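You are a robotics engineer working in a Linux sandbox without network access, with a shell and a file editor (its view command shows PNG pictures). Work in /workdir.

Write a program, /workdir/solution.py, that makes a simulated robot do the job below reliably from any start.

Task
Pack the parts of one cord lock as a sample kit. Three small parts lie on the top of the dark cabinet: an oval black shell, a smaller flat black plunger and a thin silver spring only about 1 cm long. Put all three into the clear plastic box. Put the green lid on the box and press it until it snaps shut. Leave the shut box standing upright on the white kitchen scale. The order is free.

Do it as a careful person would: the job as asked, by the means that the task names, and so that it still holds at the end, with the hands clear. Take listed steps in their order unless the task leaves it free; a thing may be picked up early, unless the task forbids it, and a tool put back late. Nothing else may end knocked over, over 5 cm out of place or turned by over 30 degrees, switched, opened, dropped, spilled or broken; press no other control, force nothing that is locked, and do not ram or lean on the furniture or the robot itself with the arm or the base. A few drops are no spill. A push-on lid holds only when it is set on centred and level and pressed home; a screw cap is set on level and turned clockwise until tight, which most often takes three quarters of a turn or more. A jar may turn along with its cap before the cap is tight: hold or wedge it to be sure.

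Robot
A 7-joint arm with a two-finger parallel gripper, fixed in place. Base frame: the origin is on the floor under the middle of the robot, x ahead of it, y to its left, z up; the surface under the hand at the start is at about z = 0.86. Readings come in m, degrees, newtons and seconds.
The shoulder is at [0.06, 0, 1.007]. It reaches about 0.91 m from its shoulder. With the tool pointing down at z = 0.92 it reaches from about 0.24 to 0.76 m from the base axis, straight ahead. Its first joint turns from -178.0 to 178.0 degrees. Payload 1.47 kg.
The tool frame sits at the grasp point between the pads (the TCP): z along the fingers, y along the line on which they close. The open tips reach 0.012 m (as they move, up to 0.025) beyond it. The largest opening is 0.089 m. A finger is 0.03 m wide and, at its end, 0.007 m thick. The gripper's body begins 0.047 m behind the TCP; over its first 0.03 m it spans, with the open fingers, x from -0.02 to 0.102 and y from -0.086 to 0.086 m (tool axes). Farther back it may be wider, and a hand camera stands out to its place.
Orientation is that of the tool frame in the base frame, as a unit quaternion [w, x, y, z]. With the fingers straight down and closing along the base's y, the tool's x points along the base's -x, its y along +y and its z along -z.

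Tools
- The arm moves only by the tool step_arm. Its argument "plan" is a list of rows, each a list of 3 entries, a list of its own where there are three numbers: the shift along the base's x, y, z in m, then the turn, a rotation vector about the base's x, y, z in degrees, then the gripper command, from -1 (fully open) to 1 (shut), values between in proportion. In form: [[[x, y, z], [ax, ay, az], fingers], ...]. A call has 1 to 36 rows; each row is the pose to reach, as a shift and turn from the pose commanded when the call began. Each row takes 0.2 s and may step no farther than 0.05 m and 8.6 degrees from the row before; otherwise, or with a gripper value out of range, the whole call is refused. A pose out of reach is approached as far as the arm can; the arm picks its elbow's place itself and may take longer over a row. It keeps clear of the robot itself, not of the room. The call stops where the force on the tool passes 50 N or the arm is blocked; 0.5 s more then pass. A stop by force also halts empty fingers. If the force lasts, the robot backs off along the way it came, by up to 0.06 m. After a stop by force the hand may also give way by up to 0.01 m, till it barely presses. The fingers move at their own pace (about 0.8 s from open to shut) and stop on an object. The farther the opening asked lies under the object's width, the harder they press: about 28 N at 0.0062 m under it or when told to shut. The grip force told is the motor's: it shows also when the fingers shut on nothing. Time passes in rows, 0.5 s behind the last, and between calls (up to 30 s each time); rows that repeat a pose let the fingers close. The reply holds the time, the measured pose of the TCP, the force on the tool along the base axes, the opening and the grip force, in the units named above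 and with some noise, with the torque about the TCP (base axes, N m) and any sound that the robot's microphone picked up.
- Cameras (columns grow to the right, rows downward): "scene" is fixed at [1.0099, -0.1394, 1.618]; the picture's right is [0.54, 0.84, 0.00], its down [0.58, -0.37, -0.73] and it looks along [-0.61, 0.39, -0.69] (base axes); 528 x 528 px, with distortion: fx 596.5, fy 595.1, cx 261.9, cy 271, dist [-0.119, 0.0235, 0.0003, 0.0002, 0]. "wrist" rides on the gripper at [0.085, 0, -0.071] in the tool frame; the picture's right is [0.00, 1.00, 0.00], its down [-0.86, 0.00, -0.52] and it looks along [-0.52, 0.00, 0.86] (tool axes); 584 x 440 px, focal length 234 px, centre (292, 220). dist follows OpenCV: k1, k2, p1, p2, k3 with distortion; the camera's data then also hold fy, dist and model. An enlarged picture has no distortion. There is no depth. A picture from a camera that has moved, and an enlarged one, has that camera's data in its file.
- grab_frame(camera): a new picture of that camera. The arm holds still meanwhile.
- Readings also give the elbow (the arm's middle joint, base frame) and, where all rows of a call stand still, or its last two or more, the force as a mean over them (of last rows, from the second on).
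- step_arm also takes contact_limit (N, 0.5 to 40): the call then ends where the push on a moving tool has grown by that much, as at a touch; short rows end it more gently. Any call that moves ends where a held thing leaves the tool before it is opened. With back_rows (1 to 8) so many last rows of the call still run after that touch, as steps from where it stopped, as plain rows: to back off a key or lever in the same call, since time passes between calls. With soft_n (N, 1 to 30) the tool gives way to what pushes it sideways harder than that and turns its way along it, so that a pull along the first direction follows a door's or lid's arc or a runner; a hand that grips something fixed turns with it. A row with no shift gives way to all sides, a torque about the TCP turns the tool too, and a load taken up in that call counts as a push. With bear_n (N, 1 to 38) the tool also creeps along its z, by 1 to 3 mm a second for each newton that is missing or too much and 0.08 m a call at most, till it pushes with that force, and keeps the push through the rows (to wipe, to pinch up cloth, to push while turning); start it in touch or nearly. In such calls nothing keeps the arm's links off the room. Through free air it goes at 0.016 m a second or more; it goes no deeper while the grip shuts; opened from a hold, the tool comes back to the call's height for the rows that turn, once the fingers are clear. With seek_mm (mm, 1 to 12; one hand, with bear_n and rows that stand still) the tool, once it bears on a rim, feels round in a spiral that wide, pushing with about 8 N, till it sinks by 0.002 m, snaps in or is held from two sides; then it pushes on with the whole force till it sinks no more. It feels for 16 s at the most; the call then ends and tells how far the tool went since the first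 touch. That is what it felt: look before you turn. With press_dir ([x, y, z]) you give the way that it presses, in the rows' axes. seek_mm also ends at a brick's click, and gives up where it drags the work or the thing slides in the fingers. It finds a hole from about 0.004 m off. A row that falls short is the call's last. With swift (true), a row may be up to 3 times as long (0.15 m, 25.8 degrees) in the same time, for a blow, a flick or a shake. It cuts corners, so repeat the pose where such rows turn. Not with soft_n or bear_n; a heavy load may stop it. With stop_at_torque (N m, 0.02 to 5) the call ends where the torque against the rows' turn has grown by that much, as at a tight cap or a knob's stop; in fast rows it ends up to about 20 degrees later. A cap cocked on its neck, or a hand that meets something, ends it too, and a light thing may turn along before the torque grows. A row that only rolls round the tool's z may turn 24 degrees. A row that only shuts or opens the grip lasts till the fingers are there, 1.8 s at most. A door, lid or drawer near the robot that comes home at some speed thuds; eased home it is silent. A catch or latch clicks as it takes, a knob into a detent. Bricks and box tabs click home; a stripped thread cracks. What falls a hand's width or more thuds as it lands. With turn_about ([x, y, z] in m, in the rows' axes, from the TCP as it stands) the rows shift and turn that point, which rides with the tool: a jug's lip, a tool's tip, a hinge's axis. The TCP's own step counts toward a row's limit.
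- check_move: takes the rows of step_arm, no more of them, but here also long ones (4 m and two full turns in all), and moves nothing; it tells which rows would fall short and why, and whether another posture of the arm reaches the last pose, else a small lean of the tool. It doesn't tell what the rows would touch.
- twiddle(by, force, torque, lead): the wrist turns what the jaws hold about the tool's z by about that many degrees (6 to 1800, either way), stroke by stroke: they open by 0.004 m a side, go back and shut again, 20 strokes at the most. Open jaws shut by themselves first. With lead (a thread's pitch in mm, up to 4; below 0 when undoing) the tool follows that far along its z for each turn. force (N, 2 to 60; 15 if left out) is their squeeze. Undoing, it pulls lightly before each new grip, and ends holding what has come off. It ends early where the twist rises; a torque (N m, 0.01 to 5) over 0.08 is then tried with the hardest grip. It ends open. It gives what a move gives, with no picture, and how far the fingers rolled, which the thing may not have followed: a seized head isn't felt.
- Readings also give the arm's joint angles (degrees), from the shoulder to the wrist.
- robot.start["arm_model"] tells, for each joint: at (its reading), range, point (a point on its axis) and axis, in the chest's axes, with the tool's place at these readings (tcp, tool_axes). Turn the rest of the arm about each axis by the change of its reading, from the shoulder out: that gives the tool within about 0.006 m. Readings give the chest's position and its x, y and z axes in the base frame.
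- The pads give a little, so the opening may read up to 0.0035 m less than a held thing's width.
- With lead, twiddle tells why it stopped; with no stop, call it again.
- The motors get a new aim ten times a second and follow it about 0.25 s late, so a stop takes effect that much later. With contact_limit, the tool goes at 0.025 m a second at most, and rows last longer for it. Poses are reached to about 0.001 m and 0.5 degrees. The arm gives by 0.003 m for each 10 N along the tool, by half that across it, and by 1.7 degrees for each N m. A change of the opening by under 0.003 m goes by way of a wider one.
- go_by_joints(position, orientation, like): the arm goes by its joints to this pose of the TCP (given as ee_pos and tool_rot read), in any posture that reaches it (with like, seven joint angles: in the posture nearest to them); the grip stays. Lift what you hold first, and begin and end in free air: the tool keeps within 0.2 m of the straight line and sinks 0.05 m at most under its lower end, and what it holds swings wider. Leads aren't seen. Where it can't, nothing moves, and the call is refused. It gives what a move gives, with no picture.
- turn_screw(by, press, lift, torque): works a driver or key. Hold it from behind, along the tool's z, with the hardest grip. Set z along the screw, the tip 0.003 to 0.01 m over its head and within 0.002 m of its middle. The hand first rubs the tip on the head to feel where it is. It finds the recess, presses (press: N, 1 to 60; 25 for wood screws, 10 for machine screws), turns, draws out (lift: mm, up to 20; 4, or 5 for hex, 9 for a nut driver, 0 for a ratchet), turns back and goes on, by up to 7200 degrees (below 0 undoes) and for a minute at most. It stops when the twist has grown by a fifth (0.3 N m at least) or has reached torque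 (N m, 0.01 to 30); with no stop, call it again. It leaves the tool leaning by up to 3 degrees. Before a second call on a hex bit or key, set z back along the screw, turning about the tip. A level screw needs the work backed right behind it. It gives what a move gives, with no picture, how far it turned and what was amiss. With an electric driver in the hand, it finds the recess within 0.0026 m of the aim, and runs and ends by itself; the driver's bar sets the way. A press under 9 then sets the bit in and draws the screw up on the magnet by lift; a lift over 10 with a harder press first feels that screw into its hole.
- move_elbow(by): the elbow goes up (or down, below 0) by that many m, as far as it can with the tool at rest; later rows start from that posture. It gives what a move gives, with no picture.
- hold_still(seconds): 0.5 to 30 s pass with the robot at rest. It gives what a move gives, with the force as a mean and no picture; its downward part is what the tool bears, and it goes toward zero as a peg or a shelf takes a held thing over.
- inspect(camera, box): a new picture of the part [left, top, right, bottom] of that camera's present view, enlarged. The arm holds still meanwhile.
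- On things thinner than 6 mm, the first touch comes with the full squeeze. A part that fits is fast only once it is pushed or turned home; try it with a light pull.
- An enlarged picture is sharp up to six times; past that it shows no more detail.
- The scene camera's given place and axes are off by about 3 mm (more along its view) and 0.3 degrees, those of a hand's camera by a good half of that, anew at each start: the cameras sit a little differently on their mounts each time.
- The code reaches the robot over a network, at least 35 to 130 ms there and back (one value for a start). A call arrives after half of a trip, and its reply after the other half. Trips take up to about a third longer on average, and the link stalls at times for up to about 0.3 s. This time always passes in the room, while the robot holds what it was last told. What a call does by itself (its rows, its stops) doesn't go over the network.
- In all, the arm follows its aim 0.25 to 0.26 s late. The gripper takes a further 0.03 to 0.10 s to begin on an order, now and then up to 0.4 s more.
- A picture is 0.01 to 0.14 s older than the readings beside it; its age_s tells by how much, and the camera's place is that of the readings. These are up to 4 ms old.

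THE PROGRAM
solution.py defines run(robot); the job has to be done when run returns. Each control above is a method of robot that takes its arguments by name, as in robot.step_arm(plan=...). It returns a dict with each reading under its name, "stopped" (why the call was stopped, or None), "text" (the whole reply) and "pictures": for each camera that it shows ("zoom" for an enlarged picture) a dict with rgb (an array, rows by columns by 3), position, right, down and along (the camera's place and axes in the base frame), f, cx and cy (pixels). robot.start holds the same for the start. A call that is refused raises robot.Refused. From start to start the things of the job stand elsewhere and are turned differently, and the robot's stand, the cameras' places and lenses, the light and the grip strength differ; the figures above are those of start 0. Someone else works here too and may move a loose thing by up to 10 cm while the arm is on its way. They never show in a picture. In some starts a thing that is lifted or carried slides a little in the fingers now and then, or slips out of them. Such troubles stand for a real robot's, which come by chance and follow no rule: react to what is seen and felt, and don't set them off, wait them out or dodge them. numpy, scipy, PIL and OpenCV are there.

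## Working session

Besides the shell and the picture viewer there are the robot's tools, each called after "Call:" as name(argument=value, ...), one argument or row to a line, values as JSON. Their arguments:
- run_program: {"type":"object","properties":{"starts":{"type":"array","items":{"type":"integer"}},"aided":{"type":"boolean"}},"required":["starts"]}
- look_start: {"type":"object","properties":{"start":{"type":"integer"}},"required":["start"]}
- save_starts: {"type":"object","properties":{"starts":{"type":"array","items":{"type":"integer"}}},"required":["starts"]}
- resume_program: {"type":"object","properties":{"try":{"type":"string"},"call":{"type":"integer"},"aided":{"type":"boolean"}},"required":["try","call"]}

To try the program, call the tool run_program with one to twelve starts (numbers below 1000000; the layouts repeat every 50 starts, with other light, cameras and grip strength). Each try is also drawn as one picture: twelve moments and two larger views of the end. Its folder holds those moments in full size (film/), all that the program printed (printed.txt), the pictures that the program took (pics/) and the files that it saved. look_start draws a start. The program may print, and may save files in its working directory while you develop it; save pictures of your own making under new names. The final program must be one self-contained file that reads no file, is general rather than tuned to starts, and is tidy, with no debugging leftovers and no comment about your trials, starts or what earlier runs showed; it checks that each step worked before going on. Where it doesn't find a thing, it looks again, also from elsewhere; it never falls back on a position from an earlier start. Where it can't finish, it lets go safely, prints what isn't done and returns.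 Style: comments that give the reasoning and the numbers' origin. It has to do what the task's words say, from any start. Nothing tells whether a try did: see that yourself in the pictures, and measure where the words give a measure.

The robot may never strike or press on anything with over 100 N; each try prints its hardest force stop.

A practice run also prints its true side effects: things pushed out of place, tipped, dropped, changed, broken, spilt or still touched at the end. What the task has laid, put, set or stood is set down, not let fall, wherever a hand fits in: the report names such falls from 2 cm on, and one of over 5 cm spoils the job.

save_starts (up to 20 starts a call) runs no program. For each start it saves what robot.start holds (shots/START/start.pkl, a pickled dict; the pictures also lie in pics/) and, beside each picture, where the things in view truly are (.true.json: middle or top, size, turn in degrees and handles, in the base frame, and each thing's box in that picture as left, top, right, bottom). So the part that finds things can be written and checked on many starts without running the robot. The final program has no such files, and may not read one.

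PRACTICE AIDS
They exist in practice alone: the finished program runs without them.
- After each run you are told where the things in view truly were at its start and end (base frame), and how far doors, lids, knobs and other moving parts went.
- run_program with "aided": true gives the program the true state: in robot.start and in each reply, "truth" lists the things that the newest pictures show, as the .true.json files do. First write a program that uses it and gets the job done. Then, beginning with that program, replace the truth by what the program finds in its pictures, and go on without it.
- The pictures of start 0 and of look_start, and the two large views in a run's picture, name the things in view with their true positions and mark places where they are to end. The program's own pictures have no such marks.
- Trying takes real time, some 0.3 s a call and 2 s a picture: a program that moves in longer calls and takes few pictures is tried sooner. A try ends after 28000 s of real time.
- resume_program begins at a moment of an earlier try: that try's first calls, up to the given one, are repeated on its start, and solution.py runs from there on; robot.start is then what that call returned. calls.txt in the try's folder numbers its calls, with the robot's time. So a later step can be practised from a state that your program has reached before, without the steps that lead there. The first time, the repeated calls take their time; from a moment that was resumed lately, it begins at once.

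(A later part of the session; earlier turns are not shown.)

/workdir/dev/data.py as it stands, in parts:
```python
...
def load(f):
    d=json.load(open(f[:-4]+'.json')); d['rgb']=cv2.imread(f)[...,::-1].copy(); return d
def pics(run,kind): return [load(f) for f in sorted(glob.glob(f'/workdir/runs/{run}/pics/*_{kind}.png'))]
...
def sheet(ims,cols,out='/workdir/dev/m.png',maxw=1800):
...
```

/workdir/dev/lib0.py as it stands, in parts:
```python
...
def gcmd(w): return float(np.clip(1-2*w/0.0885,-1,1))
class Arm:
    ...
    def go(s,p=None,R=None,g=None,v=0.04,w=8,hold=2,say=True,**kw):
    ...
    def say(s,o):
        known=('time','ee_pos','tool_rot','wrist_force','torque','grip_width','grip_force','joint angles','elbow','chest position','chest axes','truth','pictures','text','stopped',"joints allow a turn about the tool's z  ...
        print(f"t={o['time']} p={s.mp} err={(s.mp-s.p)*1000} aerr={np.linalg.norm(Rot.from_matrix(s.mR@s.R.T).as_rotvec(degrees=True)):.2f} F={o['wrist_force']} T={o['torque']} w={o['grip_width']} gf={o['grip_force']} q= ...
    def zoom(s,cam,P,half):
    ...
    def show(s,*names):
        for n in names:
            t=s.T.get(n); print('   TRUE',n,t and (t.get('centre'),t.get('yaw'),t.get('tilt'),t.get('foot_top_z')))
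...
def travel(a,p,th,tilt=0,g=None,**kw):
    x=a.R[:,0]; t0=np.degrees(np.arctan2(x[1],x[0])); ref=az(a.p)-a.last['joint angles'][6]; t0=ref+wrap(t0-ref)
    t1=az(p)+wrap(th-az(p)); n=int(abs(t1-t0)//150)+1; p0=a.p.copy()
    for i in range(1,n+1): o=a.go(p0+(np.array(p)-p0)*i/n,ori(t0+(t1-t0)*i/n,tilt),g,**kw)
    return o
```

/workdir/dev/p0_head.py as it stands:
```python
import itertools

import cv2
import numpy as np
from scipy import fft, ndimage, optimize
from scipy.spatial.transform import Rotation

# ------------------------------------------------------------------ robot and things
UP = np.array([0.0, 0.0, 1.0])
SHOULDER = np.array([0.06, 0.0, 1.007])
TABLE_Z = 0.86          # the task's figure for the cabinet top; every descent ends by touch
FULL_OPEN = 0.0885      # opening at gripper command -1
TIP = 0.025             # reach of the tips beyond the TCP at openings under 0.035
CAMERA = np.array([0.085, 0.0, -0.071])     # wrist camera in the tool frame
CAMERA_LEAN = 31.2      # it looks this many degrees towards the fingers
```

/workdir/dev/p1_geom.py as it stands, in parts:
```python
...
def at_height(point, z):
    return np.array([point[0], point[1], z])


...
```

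```bash
cd /workdir/dev; cat p6_job.py tail.py lib0.py e11.py
```

```text
# ------------------------------------------------------------------ the job
class RimGrip:
    """A pinch from above on a long side of the box or lid. `side` tells on which side of the tool's y
    the thing lies, `offset` how far the hand is from the middle of that side, `depth` how far down the tips go."""

    def __init__(self, side, depth, pitch=0.0, offset=0.0):
        self.side, self.pitch, self.offset = side, pitch, offset
        self.depth = depth + 0.015 * np.tan(np.radians(abs(pitch)))

    def pose(self, thing, flip, roll=0.0):
        heading = facing(thing.heading + flip, thing.centre)
        # Both rims are about 0.042 m from the middle.
        rim = thing.centre + self.offset * unit(heading) + self.side * 0.042 * unit(heading + 90)
        pose = Pose(rim, heading, self.pitch, self.side * roll)
        return pose.shifted((self.depth - TIP) * pose.R[:, 2])


def corners(thing, height):
    """Points round the top and the foot of a thing."""
    x, y = np.meshgrid(np.linspace(-0.5, 0.5, 5) * thing.length, np.linspace(-0.5, 0.5, 3) * thing.width)
    top = thing.world(x.ravel(), y.ravel())
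    return np.vstack([top, top - UP * height])


def strain(pose):
    return abs(pose.heading - azimuth(pose.p))


class Job:
    SAG = 6.0       # degrees by which the box hangs when held by one tapered wall
    SLOTS = {"shell": -0.021, "plunger": 0.021, "spring": 0.0}      # along the box; leaves room for the fingers

    def __init__(self, robot):
        self.arm = Arm(robot)
        self.room = Room(self.arm)
        self.released = set()       # parts let go of on the box's floor
        self.todo = "nothing is done yet"

    # -------------------------------------------------------------- helpers
    def holds(self, least):
        if not least < self.arm.width < 0.03:
            raise Mishap("the fingers hold nothing")

    def release(self, opening, rise):
        self.arm.grip(opening)
        self.room.load = np.zeros((0, 3))
        self.arm.rise(rise)

    def let_go(self):
        """After a mishap: set down whatever is still held, and lift the hand clear."""
        arm, room = self.arm, self.room
        if len(room.load) and arm.width > 0.001:
            foot = arm.pose.world(room.load)[:, 2].min()
            arm.feel(arm.pose.shifted(UP * (TABLE_Z - foot)), slow=0.03, beyond=0.012)
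        arm.grip(arm.width + 0.008)
        room.load = np.zeros((0, 3))
        arm.run(steps(arm.pose, [arm.pose.shifted(UP * max(0.985 - arm.pose.p[2], 0.01))], 0.01))

    # -------------------------------------------------------------- the box
    def pan(self, scale):
        """The weighing pan, 0.018 m behind the scale's middle; display and button are on the side away from the wall."""
        heading = scale.heading + (180 if scale.along @ self.room.cabinet.across < 0 else 0)
        return Frame(scale.centre + 0.018 * unit(heading), heading - 90, 0.146, 0.14)

    def box_goal(self, scale):
        """Crosswise on the front half of the pan, where the hand has room from the wall.
        It is shifted and turned towards the robot only if the lid could not be put on otherwise."""
        pan = self.pan(scale)
        options = [Frame(pan.world(x, y) + UP * BOX_RIM, pan.heading + turn, BOX.length, BOX.width)
                   for turn in (0, 12, -12) for x in (0, 0.01, -0.01) for y in (-0.024, -0.031)]
        return next((goal for goal in options if self.lid_grips(goal)), options[0])

    def move_box(self):
        arm, room = self.arm, self.room
        goal = self.box_goal(room.locate(SCALE, 0.36)[0])
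        box, _ = room.locate(BOX)
        choices = []
        for side, flip, end, pitch, offset in itertools.product(
                (1, -1), (0, 180), (0, 180), range(-10, 41, 5), (0, 0.02, -0.02, 0.04, -0.04)):
            grip = RimGrip(side, 0.021, pitch, offset)
            place = grip.pose(goal, end, self.SAG)
            if not room.allows(place.shifted(UP * 0.03)):
                continue
            for roll in np.arange(self.SAG, 37, 5):
                pick = grip.pose(box, flip, roll)
                if room.allows(pick.shifted(UP * 0.015)):
                    cost = abs(pitch) + 2 * roll + 600 * abs(offset) + 0.1 * (strain(pick) + strain(place))
                    choices.append((cost, pick, place, grip.pose(box, flip, self.SAG)))
                    break
        if not choices:
            raise Mishap("the box is out of reach")
        _, pick, place, level = min(choices, key=lambda choice: choice[0])
        arm.opening = 0.035
        room.travel(pick.shifted(-0.055 * pick.R[:, 2]))
        if arm.run(steps(arm.pose, [pick], 0.005), contact_limit=3):
            raise Mishap("the fingers met something above the box")
        arm.grip(0.0)
        self.holds(0.001)
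        del room.things["box"]
        room.load = level.local(corners(box, BOX_RIM))
        try:
            arm.rise(0.015)
            room.travel(place.shifted(UP * 0.02))
            self.holds(0.001)
            if abs(arm.feel(place, slow=0.015, beyond=0.012, force=2)) > 0.015:
                raise Mishap("the box did not come down on the scale")
        finally:
            room.things["box"] = goal.moved(at_height(arm.pose.world(room.load).mean(axis=0), goal.centre[2]),
                                            goal.heading + arm.pose.heading - place.heading)
        self.release(0.03, 0.04)

    # -------------------------------------------------------------- the parts
    def contents(self, box, view):
        parts = find_parts(view, box.centre - UP * (BOX_RIM - BOX_FLOOR - 0.003), 0.1, on_wood=False)
        return {part.kind for part in parts if box.covers(part.centre, -0.012)}

    def part_grip(self, part):
        """The pose with the fingertips on the cabinet either side of the part, the opening, and the part's
        place in the tool frame. A pitched hand stands on one corner of each tip, so it grips near that corner."""
        room, choices = self.room, []
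        ground = at_height(part.centre, part.centre[2] - 0.003)
        for flip, skew, spare, slide in itertools.product((0, 180), (0, 15, -15, 30, -30, 50, -50, 90),
                                                          (0.016, 0.009), (0, 0.008, -0.008)):
            sine, cosine = abs(np.sin(np.radians(skew))), np.cos(np.radians(skew))
            opening = part.width * cosine + part.length * sine + spare
            for pitch in (0, 6, 12, 18, 24, 30, 36, -6, -12):
                spot = np.array([-np.sign(pitch) * 0.01 if pitch else slide, 0, TIP])
                pose = Pose(ground, facing(part.heading + flip + skew, ground), pitch)
                pose = pose.shifted(-pose.R @ spot)
                pose = pose.shifted(UP * (ground[2] - pose.world(hull(opening))[:, 2].min()))
                if room.allows(pose.shifted(UP * 0.012)):
                    blocked = room.headroom(pose.world(hull(opening)), 0.003, [part.kind]) < -0.001
                    cost = (500 * blocked + 40 * np.sin(np.radians(1.6 * abs(skew))) + pitch ** 2 / 20 + abs(pitch)
                            + 0.05 * strain(pose) - 1000 * spare + 500 * abs(slide))
                    choices.append((cost, pose, opening, spot))
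                    break
        if not choices:
            raise Mishap(f"the {part.kind} is out of reach")
        return min(choices, key=lambda choice: choice[0])[1:]

    def slot(self, box, kind, spot):
        """The pose that has the held part on the box's floor. Only along the box is there room for the knuckles."""
        floor = box.world(np.sign(box.along @ self.room.cabinet.along) * self.SLOTS[kind]) - UP * (BOX_RIM - BOX_FLOOR)
        heading = azimuth(floor) + wrap(box.heading + 90 - azimuth(floor), 180)
        for pitch in (8, 12, 16, 20):
            pose = Pose(floor, heading, pitch)
            pose = pose.shifted(-pose.R @ [-0.004, 0, TIP] + UP * 0.011 * np.sin(np.radians(pitch)))
            if self.room.allows(pose.shifted(UP * 0.075)):
                return pose
        raise Mishap("the inside of the box is out of reach")

    def pack(self, part):
        arm, room, kind = self.arm, self.room, part.kind
        pose, arm.opening, spot = self.part_grip(part)
        room.travel(pose.shifted(UP * 0.045))
        if abs(arm.feel(pose)) > 0.003:
            raise Mishap(f"the fingers did not come down beside the {kind}")
        arm.rise(0.0003)
        arm.grip(0.0)
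        least = -1 if kind == "spring" else 0.001
        self.holds(least)
        del room.things[kind]
        room.load = np.array([spot])
        try:
            arm.rise(0.012)
            box = room.things["box"]
            slot = self.slot(box, kind, spot)
            room.travel(slot.shifted(UP * 0.075))
            self.holds(least)
            if not -0.004 < arm.feel(slot, slow=0.012) < 0.012:
                raise Mishap(f"the {kind} did not come down on the box's floor")
        except Mishap:
            room.things[kind] = Part(at_height(arm.pose.world(spot), part.centre[2]), 0, part.length, part.width)
            raise
        self.release(arm.width + 0.008, 0.075)
        self.released.add(kind)

    # -------------------------------------------------------------- the lid
    def lid_grips(self, box):
        """The ways in which an upright hand can hold the lid over this box."""
        seat = box.moved(box.centre + UP * LID_SEAT, box.heading)
        ways = [(RimGrip(side, 0.001), end) for side in (1, -1) for end in (0, 180)]
        return [(grip, end) for grip, end in ways if self.room.allows(grip.pose(seat, end).shifted(UP * 0.026))]

    def lid_choice(self, lid, box):
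        choices = [(20 * roll + strain(grip.pose(lid, flip)) + strain(grip.pose(box, end)), grip, flip, roll, end)
                   for grip, end in self.lid_grips(box) for flip in (0, 180) for roll in range(0, 26, 5)
                   if self.room.allows(grip.pose(lid, flip, roll).shifted(UP * 0.02))]
        if not choices:
            raise Mishap("the lid is out of reach")
        return min(choices, key=lambda choice: choice[0])[1:]

    def put_lid(self, box):
        arm, room = self.arm, self.room
        # Box and lid are measured with the hand turned the same way, so the camera's mounting error cancels.
        grip, _, _, end = self.lid_choice(room.things.get("lid") or room.locate(LID)[0], box)
        box, _ = room.locate(BOX, 0.25, grip.pose(box, end).heading)
        lid, _ = room.locate(LID)
        grip, flip, roll, end = self.lid_choice(lid, box)
        pick = grip.pose(lid, flip, roll)
        arm.opening = 0.03
        room.travel(pick.shifted(UP * 0.04))
        if abs(arm.feel(pick)) > 0.0035 + 0.0004 * roll:
            raise Mishap("the inner finger did not come down in the lid's recess")
        arm.rise(0.0005 + 0.00016 * roll)
        arm.grip(0.0)
        self.holds(0.005)
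        del room.things["lid"]
        room.load = grip.pose(lid, flip).local(corners(lid, LID_RIM))
        arm.snapped = False
        seat = grip.pose(box.moved(box.centre + UP * LID_SEAT, box.heading), end)
        try:
            arm.rise(0.012)
            room.travel(seat.shifted(UP * 0.026))
            arm.settle(seat.shifted(UP * 0.026))
            self.holds(0.005)
            self.seat_lid(box, seat)
        finally:
            room.things["lid"] = lid.moved(arm.pose.world(room.load).mean(axis=0) + UP * LID_RIM / 2, arm.pose.heading)
        self.release(0.024, 0.02)

    def seat_lid(self, box, seat):
        """The skirt clears the flange by about 1 mm. Centre the lid by sight, then by touch: it stops
        8 mm high if its skirt lands on a long side, and 18 mm high if a tab lands on an end."""
        arm = self.arm
        view = arm.picture()
        guess = Frame(arm.pose.world(self.room.load).mean(axis=0) + UP * LID_RIM / 2, arm.pose.heading, LID.length, LID.width)
        share, held = LID.refine(view, guess)
        if share < 0.35:
            raise Mishap("the lid has shifted in the fingers")
        turn = wrap(box.heading - held.heading, 180)
        seat = Pose(seat.p, arm.pose.heading + turn)
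        seat = seat.at(at_height(box.centre - seat.R @ arm.pose.local(held.centre), seat.p[2]))
        along = iter((0.0015, -0.0015, 0.003, -0.003))
        across = iter((0.0012, -0.0012, 0.0024, -0.0024, 0.0036, -0.0036))
        x, y, height = 0.0, 0.0, 0.024
        while x is not None and y is not None:
            goal = seat.shifted(x * seat.R[:, 0] + y * seat.R[:, 1])
            arm.settle(goal.shifted(UP * height))
            height = arm.feel(goal, slow=0.024)
            self.holds(0.005)
            if abs(height) < 0.004:
                return
            if height < 0:
                break
            if height > 0.0135:
                x = next(along, None)
            else:
                y = next(across, None)
            height += 0.003
            arm.rise(0.003)
        raise Mishap("the lid did not go down over the box")

    def press_lid(self, lid):
        """Press the middle with shut fingers, first gently; 25 N is well within what a kitchen scale bears."""
        arm, room = self.arm, self.room
        outward = azimuth(lid.centre)
        poses = [Pose(lid.centre, outward + turn, pitch) for pitch in (0, 6, 12, 18) for turn in (0, 40, -40, 70, -70)]
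        poses = [pose.shifted(-pose.R @ [-0.015 * np.sign(pose.pitch), 0, TIP]) for pose in poses]
        pose = next((pose for pose in poses if room.allows(pose.shifted(UP * 0.02), 0.0)), None)
        if pose is None:
            raise Mishap("the lid is out of reach")
        arm.opening = 0.0
        room.travel(pose.shifted(UP * 0.02))
        for force in (10, 25):
            arm.feel(pose, beyond=0.025, force=force)
            arm.move([pose.shifted(UP * 0.012)], 0.005)
            if arm.snapped:
                return
        raise Mishap("the lid did not snap")

    # -------------------------------------------------------------- the order of work
    def step(self):
        """Look at the state of things and do what is next. True once all is done."""
        room = self.room
        if room.cabinet is None:
            room.survey()
        if self.arm.snapped:
            return True
        box = room.things.get("box")
        if box is None or "scale" not in room.things or not self.pan(room.things["scale"]).covers(box.centre, -0.025):
            self.move_box()
        box, view = room.locate(BOX)
        inside = self.contents(box, view)
        for kind in PART_HEIGHT:
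            if kind not in inside:
                part = room.locate_part(kind)
                if part is not None:
                    self.pack(part)
                    return False
                if kind not in self.released:
                    raise Mishap(f"the {kind} was not found")
        self.put_lid(box)
        self.press_lid(room.things["lid"])
        room.locate(LID)
        return False


def run(robot):
    job = Job(robot)
    for _ in range(14):
        try:
            if job.step():
                print("Done.")
                return
        except Mishap as mishap:
            print(f"Starting over from a fresh look: {mishap}.")
            job.let_go()
    print("Not done.")


# ================= dev logging (not part of the final program)
import functools, traceback, time
_T = {}; _LOG = open('log.txt', 'w'); _N = {'box': 'spare lidded box', 'lid': 'lid', 'scale': 'kitchen scale', 'shell': 'cord lock shell', 'plunger': 'cord lock plunger', 'spring': 'small spring'}
_S = {'t': 0, 'n': 0}
def _log(*a):
    print(f"[{_S['n']:3d} {_S['t']:5.1f}]", *a, file=_LOG, flush=True)
def _v(p): return '(' + ','.join(f'{x:.4f}' for x in p) + ')'
def _p(p): return f'{_v(p.p)} h{p.heading:.1f} p{p.pitch:.1f} r{p.roll:.1f}'
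def _err(name, f):
    t = _T.get(_N[name])
    if f is None or not t or 'centre' not in t: return ''
    d = (f.centre - t['centre']) * 1000
    return f" err along {d @ f.along:.1f} across {d @ f.across:.1f} yaw {wrap(f.heading - t['yaw'], 90):.1f} tilt {t.get('tilt')} z {t['foot_top_z']}"
def _f(f): return 'None' if f is None else f'{_v(f.centre)} h{f.heading:.1f} {f.length*1000:.1f}x{f.width*1000:.1f}'
def _wrap(owner, name, after=None, before=None):
    g = globals() if owner is None else None
    fn = g[name] if g else getattr(owner, name)
    def w(*a, **k):
        if before: before(*a, **k)
        r = fn(*a, **k)
        if after: after(r, *a, **k)
        return r
    if g: g[name] = w
    else: setattr(owner, name, w)
class _Robot:
    def __init__(s, r): s.r = r; s.start = r.start; s.Refused = r.Refused; s.note(r.start, None)
    def __getattr__(s, n):
        def f(**k):
            o = getattr(s.r, n)(**k); _S['n'] += 1; s.note(o, k.get('plan') and k['plan'][-1][2]); return o
        return f
    def note(s, reply, g):
        _S['t'] = reply.get('time', _S['t'])
        if g is not None: _S['g'] = g
        for t in reply.get('truth') or []:
            o = _T.get(t['name']); _T[t['name']] = t
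            if o and 'centre' in t and _S.get('g', 0) < 1 and np.linalg.norm(np.array(o['centre']) - t['centre']) > 0.012:
                _log('  TRUTH moved', t['name'], o['centre'], '->', t['centre'], t.get('yaw'), t.get('tilt'))
        x = reply.get('stopped')
        if x and not x.startswith('the force on the tool changed'): _log('  STOP', x[:300])
        if reply.get('heard'): _log('  HEARD', reply['heard'])
_wrap(Arm, 'feel', lambda r, a, goal, **k: _log(f'  feel {r*1000:.1f} xy err {flat_distance(goal.p, a.pose.p)*1000:.1f} at', _p(a.pose), 'w', a.width))
_wrap(Arm, 'grip', lambda r, a, o: _log(f'  grip {o:.4f} -> {a.width}'))
_wrap(Room, 'travel', lambda r, a, goal: np.linalg.norm(goal.p - a.arm.pose.p) > 0.004 and _log('  travel off', _p(goal), _p(a.arm.pose)))
_wrap(Outline, 'match', lambda r, o, *a, **k: _log(f'  match {o.name} {r[0]:.2f}', _f(r[1])))
_wrap(Outline, 'refine', lambda r, o, *a: _log(f'  refine {o.name} {r[0]:.2f}', _f(r[1]), _err(o.name, r[1])))
_wrap(None, 'find_cabinet', lambda r, v: _log('cabinet', _f(r)))
_wrap(None, 'find_parts', lambda r, *a, **k: _log('  parts', *[f'[{p.kind} {_f(p)}{_err(p.kind, p)[:40]}]' for p in r]))
_wrap(Job, 'contents', lambda r, *a: _log('contents', r))
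_wrap(Job, 'part_grip', lambda r, j, p: _log('  part_grip', _p(r[0]), f'open {r[1]:.3f} skew {wrap(r[0].heading - p.heading, 180):.0f}', r[2]))
for _n in ('move_box', 'pack', 'put_lid', 'seat_lid', 'press_lid', 'let_go'):
    _wrap(Job, _n, before=lambda *a, _n=_n, **k: _log(_n.upper(), getattr(a[-1], 'kind', '')))
_wrap(Mishap, '__init__', before=lambda s, m: _log('MISHAP', m))
_run = run
def run(robot):
    t0 = time.time()
    try: _run(_Robot(robot))
    except Exception:
        _log(traceback.format_exc()); raise
    _log('END real', round(time.time() - t0))
import numpy as np, cv2, json
from scipy.spatial.transform import Rotation as Rot
np.set_printoptions(precision=4,suppress=True,linewidth=160)
def q2R(q): return Rot.from_quat([q[1],q[2],q[3],q[0]]).as_matrix()
def R2q(R):
    x,y,z,w=Rot.from_matrix(R).as_quat(); return [float(w),float(x),float(y),float(z)]
def Rz(d): return Rot.from_euler('z',d,degrees=True).as_matrix()
def rv(v): return Rot.from_rotvec(v,degrees=True).as_matrix()
DOWN=np.diag([-1.,1,-1])
def down(yaw): return Rz(yaw)@DOWN
def dirv(d): return np.array([np.cos(np.radians(d)),np.sin(np.radians(d)),0])
Z=np.array([0,0,1.])
def gcmd(w): return float(np.clip(1-2*w/0.0885,-1,1))
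class Arm:
    def __init__(s,robot):
        s.r=robot; s.take(robot.start); s.p=s.mp.copy(); s.R=s.mR.copy(); s.g=gcmd(s.last['grip_width']); s.T={}
        s.truth(robot.start)
    def truth(s,o):
        for t in o.get('truth') or []: s.T[t['name']]=t
    def take(s,o):
        s.last=o; s.mp=np.array(o['ee_pos']); s.mR=q2R(o['tool_rot'])
    def go(s,p=None,R=None,g=None,v=0.04,w=8,hold=2,say=True,**kw):
        p=s.p if p is None else np.array(p,float); R=s.R if R is None else R; g=s.g if g is None else g
        while True:
            d=p-s.p; a=Rot.from_matrix(R@s.R.T).as_rotvec(degrees=True)
            n=int(max(np.ceil(np.linalg.norm(d)/v),np.ceil(np.linalg.norm(a)/w),1))
            m=min(n,36-hold)
            rows=[[(d*i/n).tolist(),(a*i/n).tolist(),g] for i in range(1,m+1)]
            if m==n: rows+=[rows[-1]]*hold
            o=s.r.step_arm(plan=rows,**kw); s.take(o); s.truth(o); s.g=g
            p0=s.p.copy(); R0=s.R.copy(); s.p=s.p+d*m/n; s.R=rv(a*m/n)@s.R
            if say: s.say(o)
            if o['stopped']:
                if "row's line" in o['stopped'] and d@d>1e-8:
                    f=np.clip((s.mp-p0)@d/(d@d),0,1); s.p=p0+d*f; s.R=rv(a*f)@R0
                else: s.p=s.mp.copy(); s.R=s.mR.copy()
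                return o
            if m==n: return o
    def say(s,o):
        known=('time','ee_pos','tool_rot','wrist_force','torque','grip_width','grip_force','joint angles','elbow','chest position','chest axes','truth','pictures','text','stopped',"joints allow a turn about the tool's z of")
        print(f"t={o['time']} p={s.mp} err={(s.mp-s.p)*1000} aerr={np.linalg.norm(Rot.from_matrix(s.mR@s.R.T).as_rotvec(degrees=True)):.2f} F={o['wrist_force']} T={o['torque']} w={o['grip_width']} gf={o['grip_force']} q={o['joint angles']} stop={(o['stopped'] or '')[:200].replace('the force on the tool changed by as much as was asked; the commanded pose now lies on the row'+chr(39)+'s line, as far along as the tool got','TOUCH')}",{k:v for k,v in o.items() if k not in known and not k.startswith('stopped')} or '')
    def zoom(s,cam,P,half):
        if cam=='scene':
            c=s.r.start['pictures']['scene'] if 'scene' in s.r.start.get('pictures',{}) else s.r.grab_frame(camera='scene')['pictures']['scene']
            q=np.array(P)-c['position']; x=q@c['right']/(q@c['along']); y=q@c['down']/(q@c['along']); r2=x*x+y*y; k=1+c['dist'][0]*r2+c['dist'][1]*r2*r2 if 'dist' in c else 1
            u=c['f']*x*k+c['cx']; v=c['f']*y*k+c['cy']; h=max(44,half*c['f']/(q@c['along'])); W,H=528,528; hx=hy=h
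        else:
            q=s.mR.T@(np.array(P)-s.mp)-[0.085,0,-0.071]; d=q@[-0.518,0,0.855]
            u=292+234*q[1]/d; v=220+234*(q@[-0.855,0,-0.518])/d; hy=min(220,max(37,half*234/d)); hx=hy*584/440; W,H=584,440
        u=np.clip(u,hx,W-hx); v=np.clip(v,hy,H-hy)
        o=s.r.inspect(camera=cam,box=[int(u-hx),int(v-hy),int(u+hx),int(v+hy)]); s.truth(o); return o['pictures']['zoom']
    def show(s,*names):
        for n in names:
            t=s.T.get(n); print('   TRUE',n,t and (t.get('centre'),t.get('yaw'),t.get('tilt'),t.get('foot_top_z')))
S0=np.array([0.06,0,1.007])
def az(p): return np.degrees(np.arctan2(p[1],p[0]-0.06))
def wrap(a): return (a+180)%360-180
def ori(th,tilt=0): return Rz(th-180)@DOWN@rv([0,tilt,0])
def travel(a,p,th,tilt=0,g=None,**kw):
    x=a.R[:,0]; t0=np.degrees(np.arctan2(x[1],x[0])); ref=az(a.p)-a.last['joint angles'][6]; t0=ref+wrap(t0-ref)
    t1=az(p)+wrap(th-az(p)); n=int(abs(t1-t0)//150)+1; p0=a.p.copy()
    for i in range(1,n+1): o=a.go(p0+(np.array(p)-p0)*i/n,ori(t0+(t1-t0)*i/n,tilt),g,**kw)
    return o
def run(robot):
    a=Arm(robot); a.g=1; a.zoom('scene',[0.46,0.5,0.95],0.12)
    H=134.8; a.go(a.p+Z*0.004,Pose(a.p,H).R,say=False)
    u=unit(H); v=unit(H-90)
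    L=a.T['lid']; off=a.mR.T@(np.array(L['centre'])-a.mp); print(off)
    piv=np.array([off[0],0.0428+0.046,0.0385])       # far skirt's bottom inner edge in the tool frame
    for eu,ev,ey in [(0,0,0),(0,1.2,0),(0,-1.2,0),(0,1.2,1),(0,-1.2,-1),(0.8,0,0),(-0.8,0,0),(0,0,0),(0,0,0.7),(0,0,-0.7)]:
        B=a.T['spare lidded box']; c0=np.array(B['centre']); HH=H+wrap(B['yaw']-H,180)+ey
        c=at_height(c0,0.939)+(eu*u+ev*v)/1000+0.046*unit(HH-90)
        def P(dv,h,roll=0):
            p=Pose(c+(dv*v+h*UP)/1000,HH,0,roll); return p.shifted(-p.R@piv)
        q=P(3,3.5,-5); a.go(q.p,q.R,say=False,v=0.003,w=2)
        way=[P(3,-3,-5),P(-2.5,-3,-5),P(-2.5,-3,-5),P(-2.5,-3,0),P(-2,-5,0)]
        rows=[]; s=q
        for w in way:
            n=int(max(np.linalg.norm(w.p-s.p)/0.0015,np.linalg.norm(s.turn_to(w))/1.0))+1
            rows+=[s.blend(w,(k+1)/n) for k in range(n)]; s=w
        print(len(rows),end=' ')
        o=robot.step_arm(plan=[[(r.p-q.p).tolist(),q.turn_to(r).tolist(),1] for r in rows],contact_limit=2); a.take(o); a.truth(o)
        if o['stopped']:
            k=int(o['stopped'].split('row ')[1].split(':')[0]); a.p=a.mp.copy(); a.R=a.mR.copy(); print('STOP',k,end=' ')
        else:
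            a.p=s.p; a.R=s.R; o=a.go(P(-2,-12).p,v=0.001,contact_limit=1.5,hold=0,say=False)
        L=a.T['lid']; B2=a.T['spare lidded box']; d=np.array(B2['centre'])-c0; e=np.array(L['centre'])-B2['centre']
        print((eu,ev,ey),'z',a.mp[2],'lid',L['centre'][2],L['tilt'],round(e@u*1000,1),round(e@v*1000,1),'box moved',round(d@u*1000,1),round(d@v*1000,1),B2['tilt'],B2['yaw'],o.get('heard'),o['grip_width'])
        a.go(at_height(a.p,0.983),say=False,v=0.004)
```

View /workdir/start0/pics/000_scene.png

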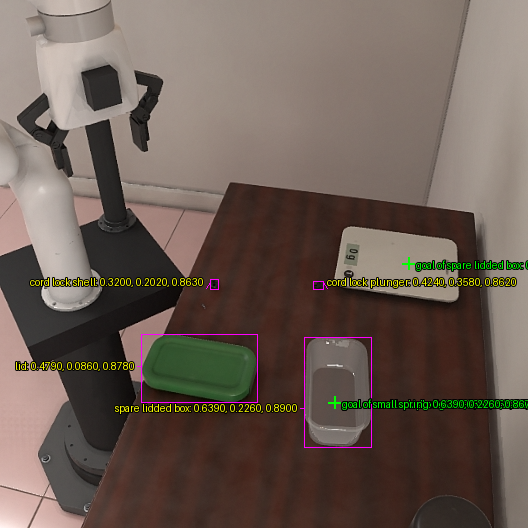

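```bash
cd /workdir; ls runs; sed -n 50,70p runs/015_start0/calls.txt | cut -c1-260; cat dev/data.py dev/truth.py; python - <<'E'
import json
for t in json.load(open('/workdir/shots/0/pics/000_scene.true.json')) if False else []: print(t)
E
ls shots/0; ls pics | head
```

```text
003_start0
004_start14
004_start21
004_start6
005_start0
006_start0
007_start0
008_start0
009_start0
010_start1
010_start10
010_start12
010_start16
010_start19
010_start2
010_start3
010_start4
010_start5
010_start7
010_start8
010_start9
011_start0
012_start0
013_start0
014_start0
015_start0
016_start0
017_start0
018_start0
019_start0
020_start0
021_start0
022_start0
50 114.4 s step_arm
51 115.1 s step_arm
52 120.5 s step_arm
53 121.8 s step_arm
54 124.4 s step_arm
55 127.0 s step_arm
56 127.0 s inspect
57 130.9 s step_arm
58 131.0 s inspect
59 133.6 s step_arm
60 138.0 s step_arm
61 139.1 s step_arm
62 140.7 s step_arm
63 141.8 s step_arm
64 143.1 s step_arm
65 145.7 s step_arm
66 149.1 s step_arm
67 149.1 s inspect
68 153.1 s step_arm
69 153.2 s inspect
70 156.3 s step_arm
import json,glob,cv2,numpy as np,os
def load(f):
    d=json.load(open(f[:-4]+'.json')); d['rgb']=cv2.imread(f)[...,::-1].copy(); return d
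def pics(run,kind): return [load(f) for f in sorted(glob.glob(f'/workdir/runs/{run}/pics/*_{kind}.png'))]
def src(*names):
    return ''.join(open(f'/workdir/dev/{n}.py').read() for n in names)
def sheet(ims,cols,out='/workdir/dev/m.png',maxw=1800):
    H=max(i.shape[0] for i in ims);W=max(i.shape[1] for i in ims);o=[]
    for i in ims:
        if i.ndim==2: i=np.dstack([i]*3)
        c=np.zeros((H+2,W+2,3),np.uint8); c[:i.shape[0],:i.shape[1]]=np.clip(i,0,255); o.append(c)
    while len(o)%cols: o.append(o[0]*0)
    s=np.vstack([np.hstack(o[r:r+cols]) for r in range(0,len(o),cols)])
    if s.shape[1]>maxw: f=maxw/s.shape[1]; s=cv2.resize(s,None,fx=f,fy=f,interpolation=cv2.INTER_AREA)
    cv2.imwrite(out,s[...,::-1])
import pickle,json
def truth(i):
    T={}
    for c in ('scene','wrist'):
        for t in json.load(open(f'/workdir/shots/{i}/pics/000_{c}.true.json'))['things']: T[t['name']]=t
    return T
def start(i): return pickle.load(open(f'/workdir/shots/{i}/start.pkl','rb'))
pics
start.pkl
```

```bash
cd /workdir/dev; cat > e12.py <<'E'
def run(robot):
    a=Arm(robot)
    print({k:v for k,v in a.T.get('small spring',{}).items()})
    c=np.array([0.354,0.162,0.8615]); yaw=1.0
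    def pick(H,force,opening,lift0=0.0):
        S=a.T.get('small spring'); c=np.array(S['centre']) if S else np.array([0.354,0.162,0.8615])
        p=at_height(c,0.86+0.025)
        travel(a,p+Z*0.02,H,0,gcmd(opening),say=False)
        a.go(p+Z*0.006,v=0.005,say=False)
        o=a.go(p-Z*0.006,v=0.001,hold=0,contact_limit=force,say=False); a.say(o)
        if lift0: a.go(a.p+Z*lift0,say=False)
        o=a.go(g=1,hold=3,say=False); a.say(o); print(o['text'][:600])
        a.zoom('wrist',c,0.03); a.show('small spring')
        o=a.go(a.p+Z*0.012,v=0.002,say=False); a.say(o)
        a.zoom('wrist',c,0.03); a.show('small spring')
        return o
    for H,force,op,l in [(1,1.5,0.016,0),(1,5,0.016,0),(91,1.5,0.024,0)]:
        print('TRY',H,force,op,l)
        o=pick(H,force,op,l)
        S=a.T.get('small spring')
        if S and S['centre'][2]>0.866:
            print('HELD')
            a.go(a.p+Z*0.05,say=True); a.zoom('wrist',a.mp-Z*0.025,0.03); a.show('small spring')
            a.go(at_height(a.p,0.886),v=0.005); a.go(g=gcmd(op),hold=3); a.go(a.p+Z*0.03); a.zoom('wrist',c,0.03); a.show('small spring')
E
cat lib0.py p0_head.py p1_geom.py e12.py > ../solution.py
```

```text
(no output)
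```

Call:
resume_program(
  try="015_start0",
  call=58,
  aided=true,
)

```text
start 0: the program ran to its end; ended at 167 s after 27 calls; force stops 0; side effects: none; picture: runs/023_start0/film.png
truly, at the start (base frame, m): cord lock shell middle [0.32, 0.202, 0.863], turned 152.0 degrees; spare lidded box middle [0.639, 0.226, 0.89], turned 142.0 degrees; cord lock plunger middle [0.424, 0.358, 0.862], turned 102.0 degrees; kitchen scale pan top [0.478, 0.523, 0.878], turned -45.0 degrees; lid middle [0.479, 0.086, 0.878], turned 45.0 degrees
truly, at the end (base frame, m): cord lock shell middle [0.444, 0.53, 0.885], turned -134.0 degrees; spare lidded box middle [0.456, 0.51, 0.908], turned -45.0 degrees; cord lock plunger middle [0.468, 0.494, 0.884], turned -135.0 degrees; small spring middle [0.354, 0.161, 0.861], turned 91.0 degrees; kitchen scale pan top [0.478, 0.523, 0.878], turned -45.0 degrees; lid middle [0.479, 0.086, 0.878], turned 45.0 degrees; kitchen scale tare button middle [0.443, 0.411, 0.879], slid to -0.0 (shut 0.0, open 0.002); kitchen scale middle [0.465, 0.51, 0.869], turned -45.0 degrees
truly, parts that move: kitchen scale tare button slides from 0 (shut) to 2 (open) mm: -0 at the start, -0 to -0 on the way, -0 at the end; left cabinet drawer slides from 0 (shut) to 320 (open) mm: 0 at the start, 0 to 0 on the way, 0 at the end; middle cabinet drawer slides from 0 (shut) to 320 (open) mm: 0 at the start, 0 to 0 on the way, 0 at the end; right cabinet drawer slides from 0 (shut) to 320 (open) mm: 0 at the start, 0 to 0 on the way, 0 at the end
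 0. 0.] aerr=0.00 F=[0.0, -0.6, 0.7] T=[0.01, -0.03, 0.03] w=0.0001 gf=22.7 q=[12.2, -20.6, 16.5, 150.6, 7.4, 49.6, 21.9] stop=stopped in row 3: the held thing left the tool; the commanded pose is now the measured one 
   TRUE small spring ([0.355, 0.162, 0.861], 91.0, 46, [0.859, 0.863])
TRY 91 1.5 0.024 0
t=155.3 p=[0.3557 0.1621 0.8853] err=[0.7 0.1 0. ] aerr=0.41 F=[-1.0, 0.6, 0.2] T=[-0.02, -0.01, -0.01] w=0.0238 gf=0.0 q=[26.6, -19.1, 2.4, 150.6, 0.6, 48.6, -62.5] stop=stopped in row 8: TOUCH 
t=157.1 p=[0.3549 0.1628 0.8853] err=[-0.1  0.8  0. ] aerr=0.41 F=[0.5, -0.2, 0.6] T=[0.05, 0.01, 0.0] w=0.0117 gf=28.1 q=[26.6, -19.2, 2.5, 150.7, 0.6, 48.6, -62.4] stop= {'mean force': [0.03, 0.14, 0.01]}
time: 157.1
ee_pos: [0.3549, 0.1628, 0.8853]
tool_rot: [0.003, 0.701, 0.713, -0.002]
wrist_force: [0.5, -0.2, 0.6]
mean force: [0.03, 0.14, 0.01]
torque: [0.05, 0.01, 0.0]
grip_width: 0.0117
grip_force: 28.1
joint angles: [26.6, -19.2, 2.5, 150.7, 0.6, 48.6, -62.4]
elbow: [0.0165, -0.0177, 1.3003]
joints allow a turn about the tool's z of: [270.0, -120.0]
chest position: [0.0, 0.0, 1.007]
chest axes: [[1.0, 0.0, 0.0], [0.0, 1.0, 0.0], [0.0, 0.0, 1.0]]
   TRUE small spring ([0.355, 0.162, 0.861], 91.0, 0, [0.86, 0.863])
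t=159.5 p=[0.3551 0.1614 0.8976] err=[ 0.1 -0.6  0.3] aerr=0.41 F=[0.0, -0.7, 1.0] T=[0.01, 0.03, -0.01] w=0.0117 gf=27.9 q=[26.5, -20.7, 2.3, 149.7, 0.6, 51.1, -62.6] stop= {'mean force': [0.12, -0.22, -0.13]}
   TRUE small spring ([0.355, 0.16, 0.874], 91.0, 0, [0.872, 0.875])
HELD
t=160.9 p=[0.3539 0.1624 0.9457] err=[-1.1  0.4 -1.6] aerr=0.20 F=[-0.1, 0.5, 0.9] T=[-0.03, 0.01, -0.02] w=0.0117 gf=27.9 q=[26.7, -24.9, 2.0, 144.6, 1.1, 60.4, -62.9] stop= {'mean force': [-0.42, 0.17, 0.34]}
   TRUE small spring ([0.354, 0.162, 0.922], 91.0, 0, [0.92, 0.923])
t=164.5 p=[0.3545 0.1615 0.8852] err=[-0.5 -0.5 -0.8] aerr=0.20 F=[0.0, 0.2, -0.2] T=[-0.03, -0.01, 0.0] w=0.0117 gf=27.4 q=[26.6, -19.4, 2.1, 150.9, 1.0, 48.6, -63.0] stop= {'mean force': [-0.22, 0.23, 0.37]}
t=166.1 p=[0.3545 0.1615 0.8851] err=[-0.5 -0.5 -0.9] aerr=0.20 F=[-1.1, 0.5, -0.2] T=[-0.03, 0.01, 0.0] w=0.0241 gf=0.0 q=[26.6, -19.4, 2.1, 150.9, 1.0, 48.6, -63.0] stop= {'mean force': [-0.15, -0.08, 0.12]}
t=167.3 p=[0.3546 0.1635 0.9159] err=[-0.4  1.5 -0.1] aerr=0.20 F=[0.1, 0.5, -0.5] T=[-0.02, 0.0, 0.02] w=0.0241 gf=0.0 q=[26.7, -22.4, 2.2, 147.8, 1.1, 54.6, -62.8] stop= {'mean force': [-0.04, -0.17, 0.43]}
   TRUE small spring ([0.354, 0.161, 0.861], 91.0, 0, [0.86, 0.863])
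```

```bash
cd /workdir; cut -c1-330 runs/023_start0/printed.txt | grep -v "^\(time\|ee_pos\|tool_rot\|wrist\|mean\|torque\|grip_\|joint\|elbow\|chest\)" | head -24; python - <<'E'
import sys; sys.path.insert(0,'dev')
from data import *
P=pics('023_start0','zoom'); print(len(P))
sheet([p['rgb'] for p in P[-8:]],4)
E
```

```text
{'name': 'small spring', 'centre': [0.355, 0.161, 0.861], 'size': [0.003, 0.012, 0.003], 'yaw': 93.0, 'tilt': 0, 'foot_top_z': [0.86, 0.863]}
TRY 1 1.5 0.016 0
t=136.5 p=[0.3553 0.1619 0.8855] err=[0.3 0.9 0. ] aerr=0.12 F=[-0.1, -0.2, 0.9] T=[0.0, 0.01, -0.01] w=0.0162 gf=0.0 q=[12.1, -20.0, 16.7, 150.6, 7.3, 49.0, 22.0] stop=stopped in row 8: TOUCH 
t=138.2 p=[0.3557 0.1622 0.8868] err=[0.7 1.2 1.3] aerr=0.12 F=[-0.3, -0.1, 3.1] T=[0.04, 0.0, 0.0] w=0.0 gf=22.4 q=[12.1, -20.1, 16.6, 150.5, 7.3, 49.2, 22.0] stop= {'mean force': [-0.5, 0.0, 1.99]}
   TRUE small spring ([0.355, 0.162, 0.861], 91.0, 46, [0.859, 0.863])
t=139.5 p=[0.3543 0.1608 0.8886] err=[0. 0. 0.] aerr=0.00 F=[-0.4, 0.2, 0.0] T=[-0.01, 0.01, 0.01] w=0.0 gf=22.8 q=[12.1, -20.7, 16.5, 150.5, 7.4, 49.7, 21.8] stop=stopped in row 4: the held thing left the tool; the commanded pose is now the measured one 
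   TRUE small spring ([0.355, 0.162, 0.861], 91.0, 46, [0.859, 0.863])
TRY 1 5 0.016 0
t=144.6 p=[0.3551 0.1616 0.8853] err=[ 0.1 -0.4  0. ] aerr=0.12 F=[-0.3, 0.1, 0.0] T=[-0.02, 0.01, 0.03] w=0.0159 gf=0.1 q=[12.1, -20.1, 16.6, 150.6, 7.3, 49.0, 21.9] stop=stopped in row 9: TOUCH 
t=146.8 p=[0.3559 0.1622 0.8867] err=[0.9 0.2 1.4] aerr=0.12 F=[-0.6, -0.2, 3.0] T=[-0.02, 0.02, 0.0] w=0.0001 gf=22.2 q=[12.1, -20.0, 16.6, 150.4, 7.3, 49.2, 21.9] stop= {'mean force': [-0.66, -0.2, 2.88]}
   TRUE small spring ([0.355, 0.162, 0.861], 91.0, 46, [0.859, 0.863])
t=148.2 p=[0.3542 0.1612 0.888 ] err=[0. 0. 0.] aerr=0.00 F=[0.0, -0.6, 0.7] T=[0.01, -0.03, 0.03] w=0.0001 gf=22.7 q=[12.2, -20.6, 16.5, 150.6, 7.4, 49.6, 21.9] stop=stopped in row 3: the held thing left the tool; the commanded pose is now the measured one 
   TRUE small spring ([0.355, 0.162, 0.861], 91.0, 46, [0.859, 0.863])
TRY 91 1.5 0.024 0
t=155.3 p=[0.3557 0.1621 0.8853] err=[0.7 0.1 0. ] aerr=0.41 F=[-1.0, 0.6, 0.2] T=[-0.02, -0.01, -0.01] w=0.0238 gf=0.0 q=[26.6, -19.1, 2.4, 150.6, 0.6, 48.6, -62.5] stop=stopped in row 8: TOUCH 
t=157.1 p=[0.3549 0.1628 0.8853] err=[-0.1  0.8  0. ] aerr=0.41 F=[0.5, -0.2, 0.6] T=[0.05, 0.01, 0.0] w=0.0117 gf=28.1 q=[26.6, -19.2, 2.5, 150.7, 0.6, 48.6, -62.4] stop= {'mean force': [0.03, 0.14, 0.01]}
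   TRUE small spring ([0.355, 0.162, 0.861], 91.0, 0, [0.86, 0.863])
t=159.5 p=[0.3551 0.1614 0.8976] err=[ 0.1 -0.6  0.3] aerr=0.41 F=[0.0, -0.7, 1.0] T=[0.01, 0.03, -0.01] w=0.0117 gf=27.9 q=[26.5, -20.7, 2.3, 149.7, 0.6, 51.1, -62.6] stop= {'mean force': [0.12, -0.22, -0.13]}
   TRUE small spring ([0.355, 0.16, 0.874], 91.0, 0, [0.872, 0.875])
HELD
t=160.9 p=[0.3539 0.1624 0.9457] err=[-1.1  0.4 -1.6] aerr=0.20 F=[-0.1, 0.5, 0.9] T=[-0.03, 0.01, -0.02] w=0.0117 gf=27.9 q=[26.7, -24.9, 2.0, 144.6, 1.1, 60.4, -62.9] stop= {'mean force': [-0.42, 0.17, 0.34]}
   TRUE small spring ([0.354, 0.162, 0.922], 91.0, 0, [0.92, 0.923])
t=164.5 p=[0.3545 0.1615 0.8852] err=[-0.5 -0.5 -0.8] aerr=0.20 F=[0.0, 0.2, -0.2] T=[-0.03, -0.01, 0.0] w=0.0117 gf=27.4 q=[26.6, -19.4, 2.1, 150.9, 1.0, 48.6, -63.0] stop= {'mean force': [-0.22, 0.23, 0.37]}
t=166.1 p=[0.3545 0.1615 0.8851] err=[-0.5 -0.5 -0.9] aerr=0.20 F=[-1.1, 0.5, -0.2] T=[-0.03, 0.01, 0.0] w=0.0241 gf=0.0 q=[26.6, -19.4, 2.1, 150.9, 1.0, 48.6, -63.0] stop= {'mean force': [-0.15, -0.08, 0.12]}
9
```

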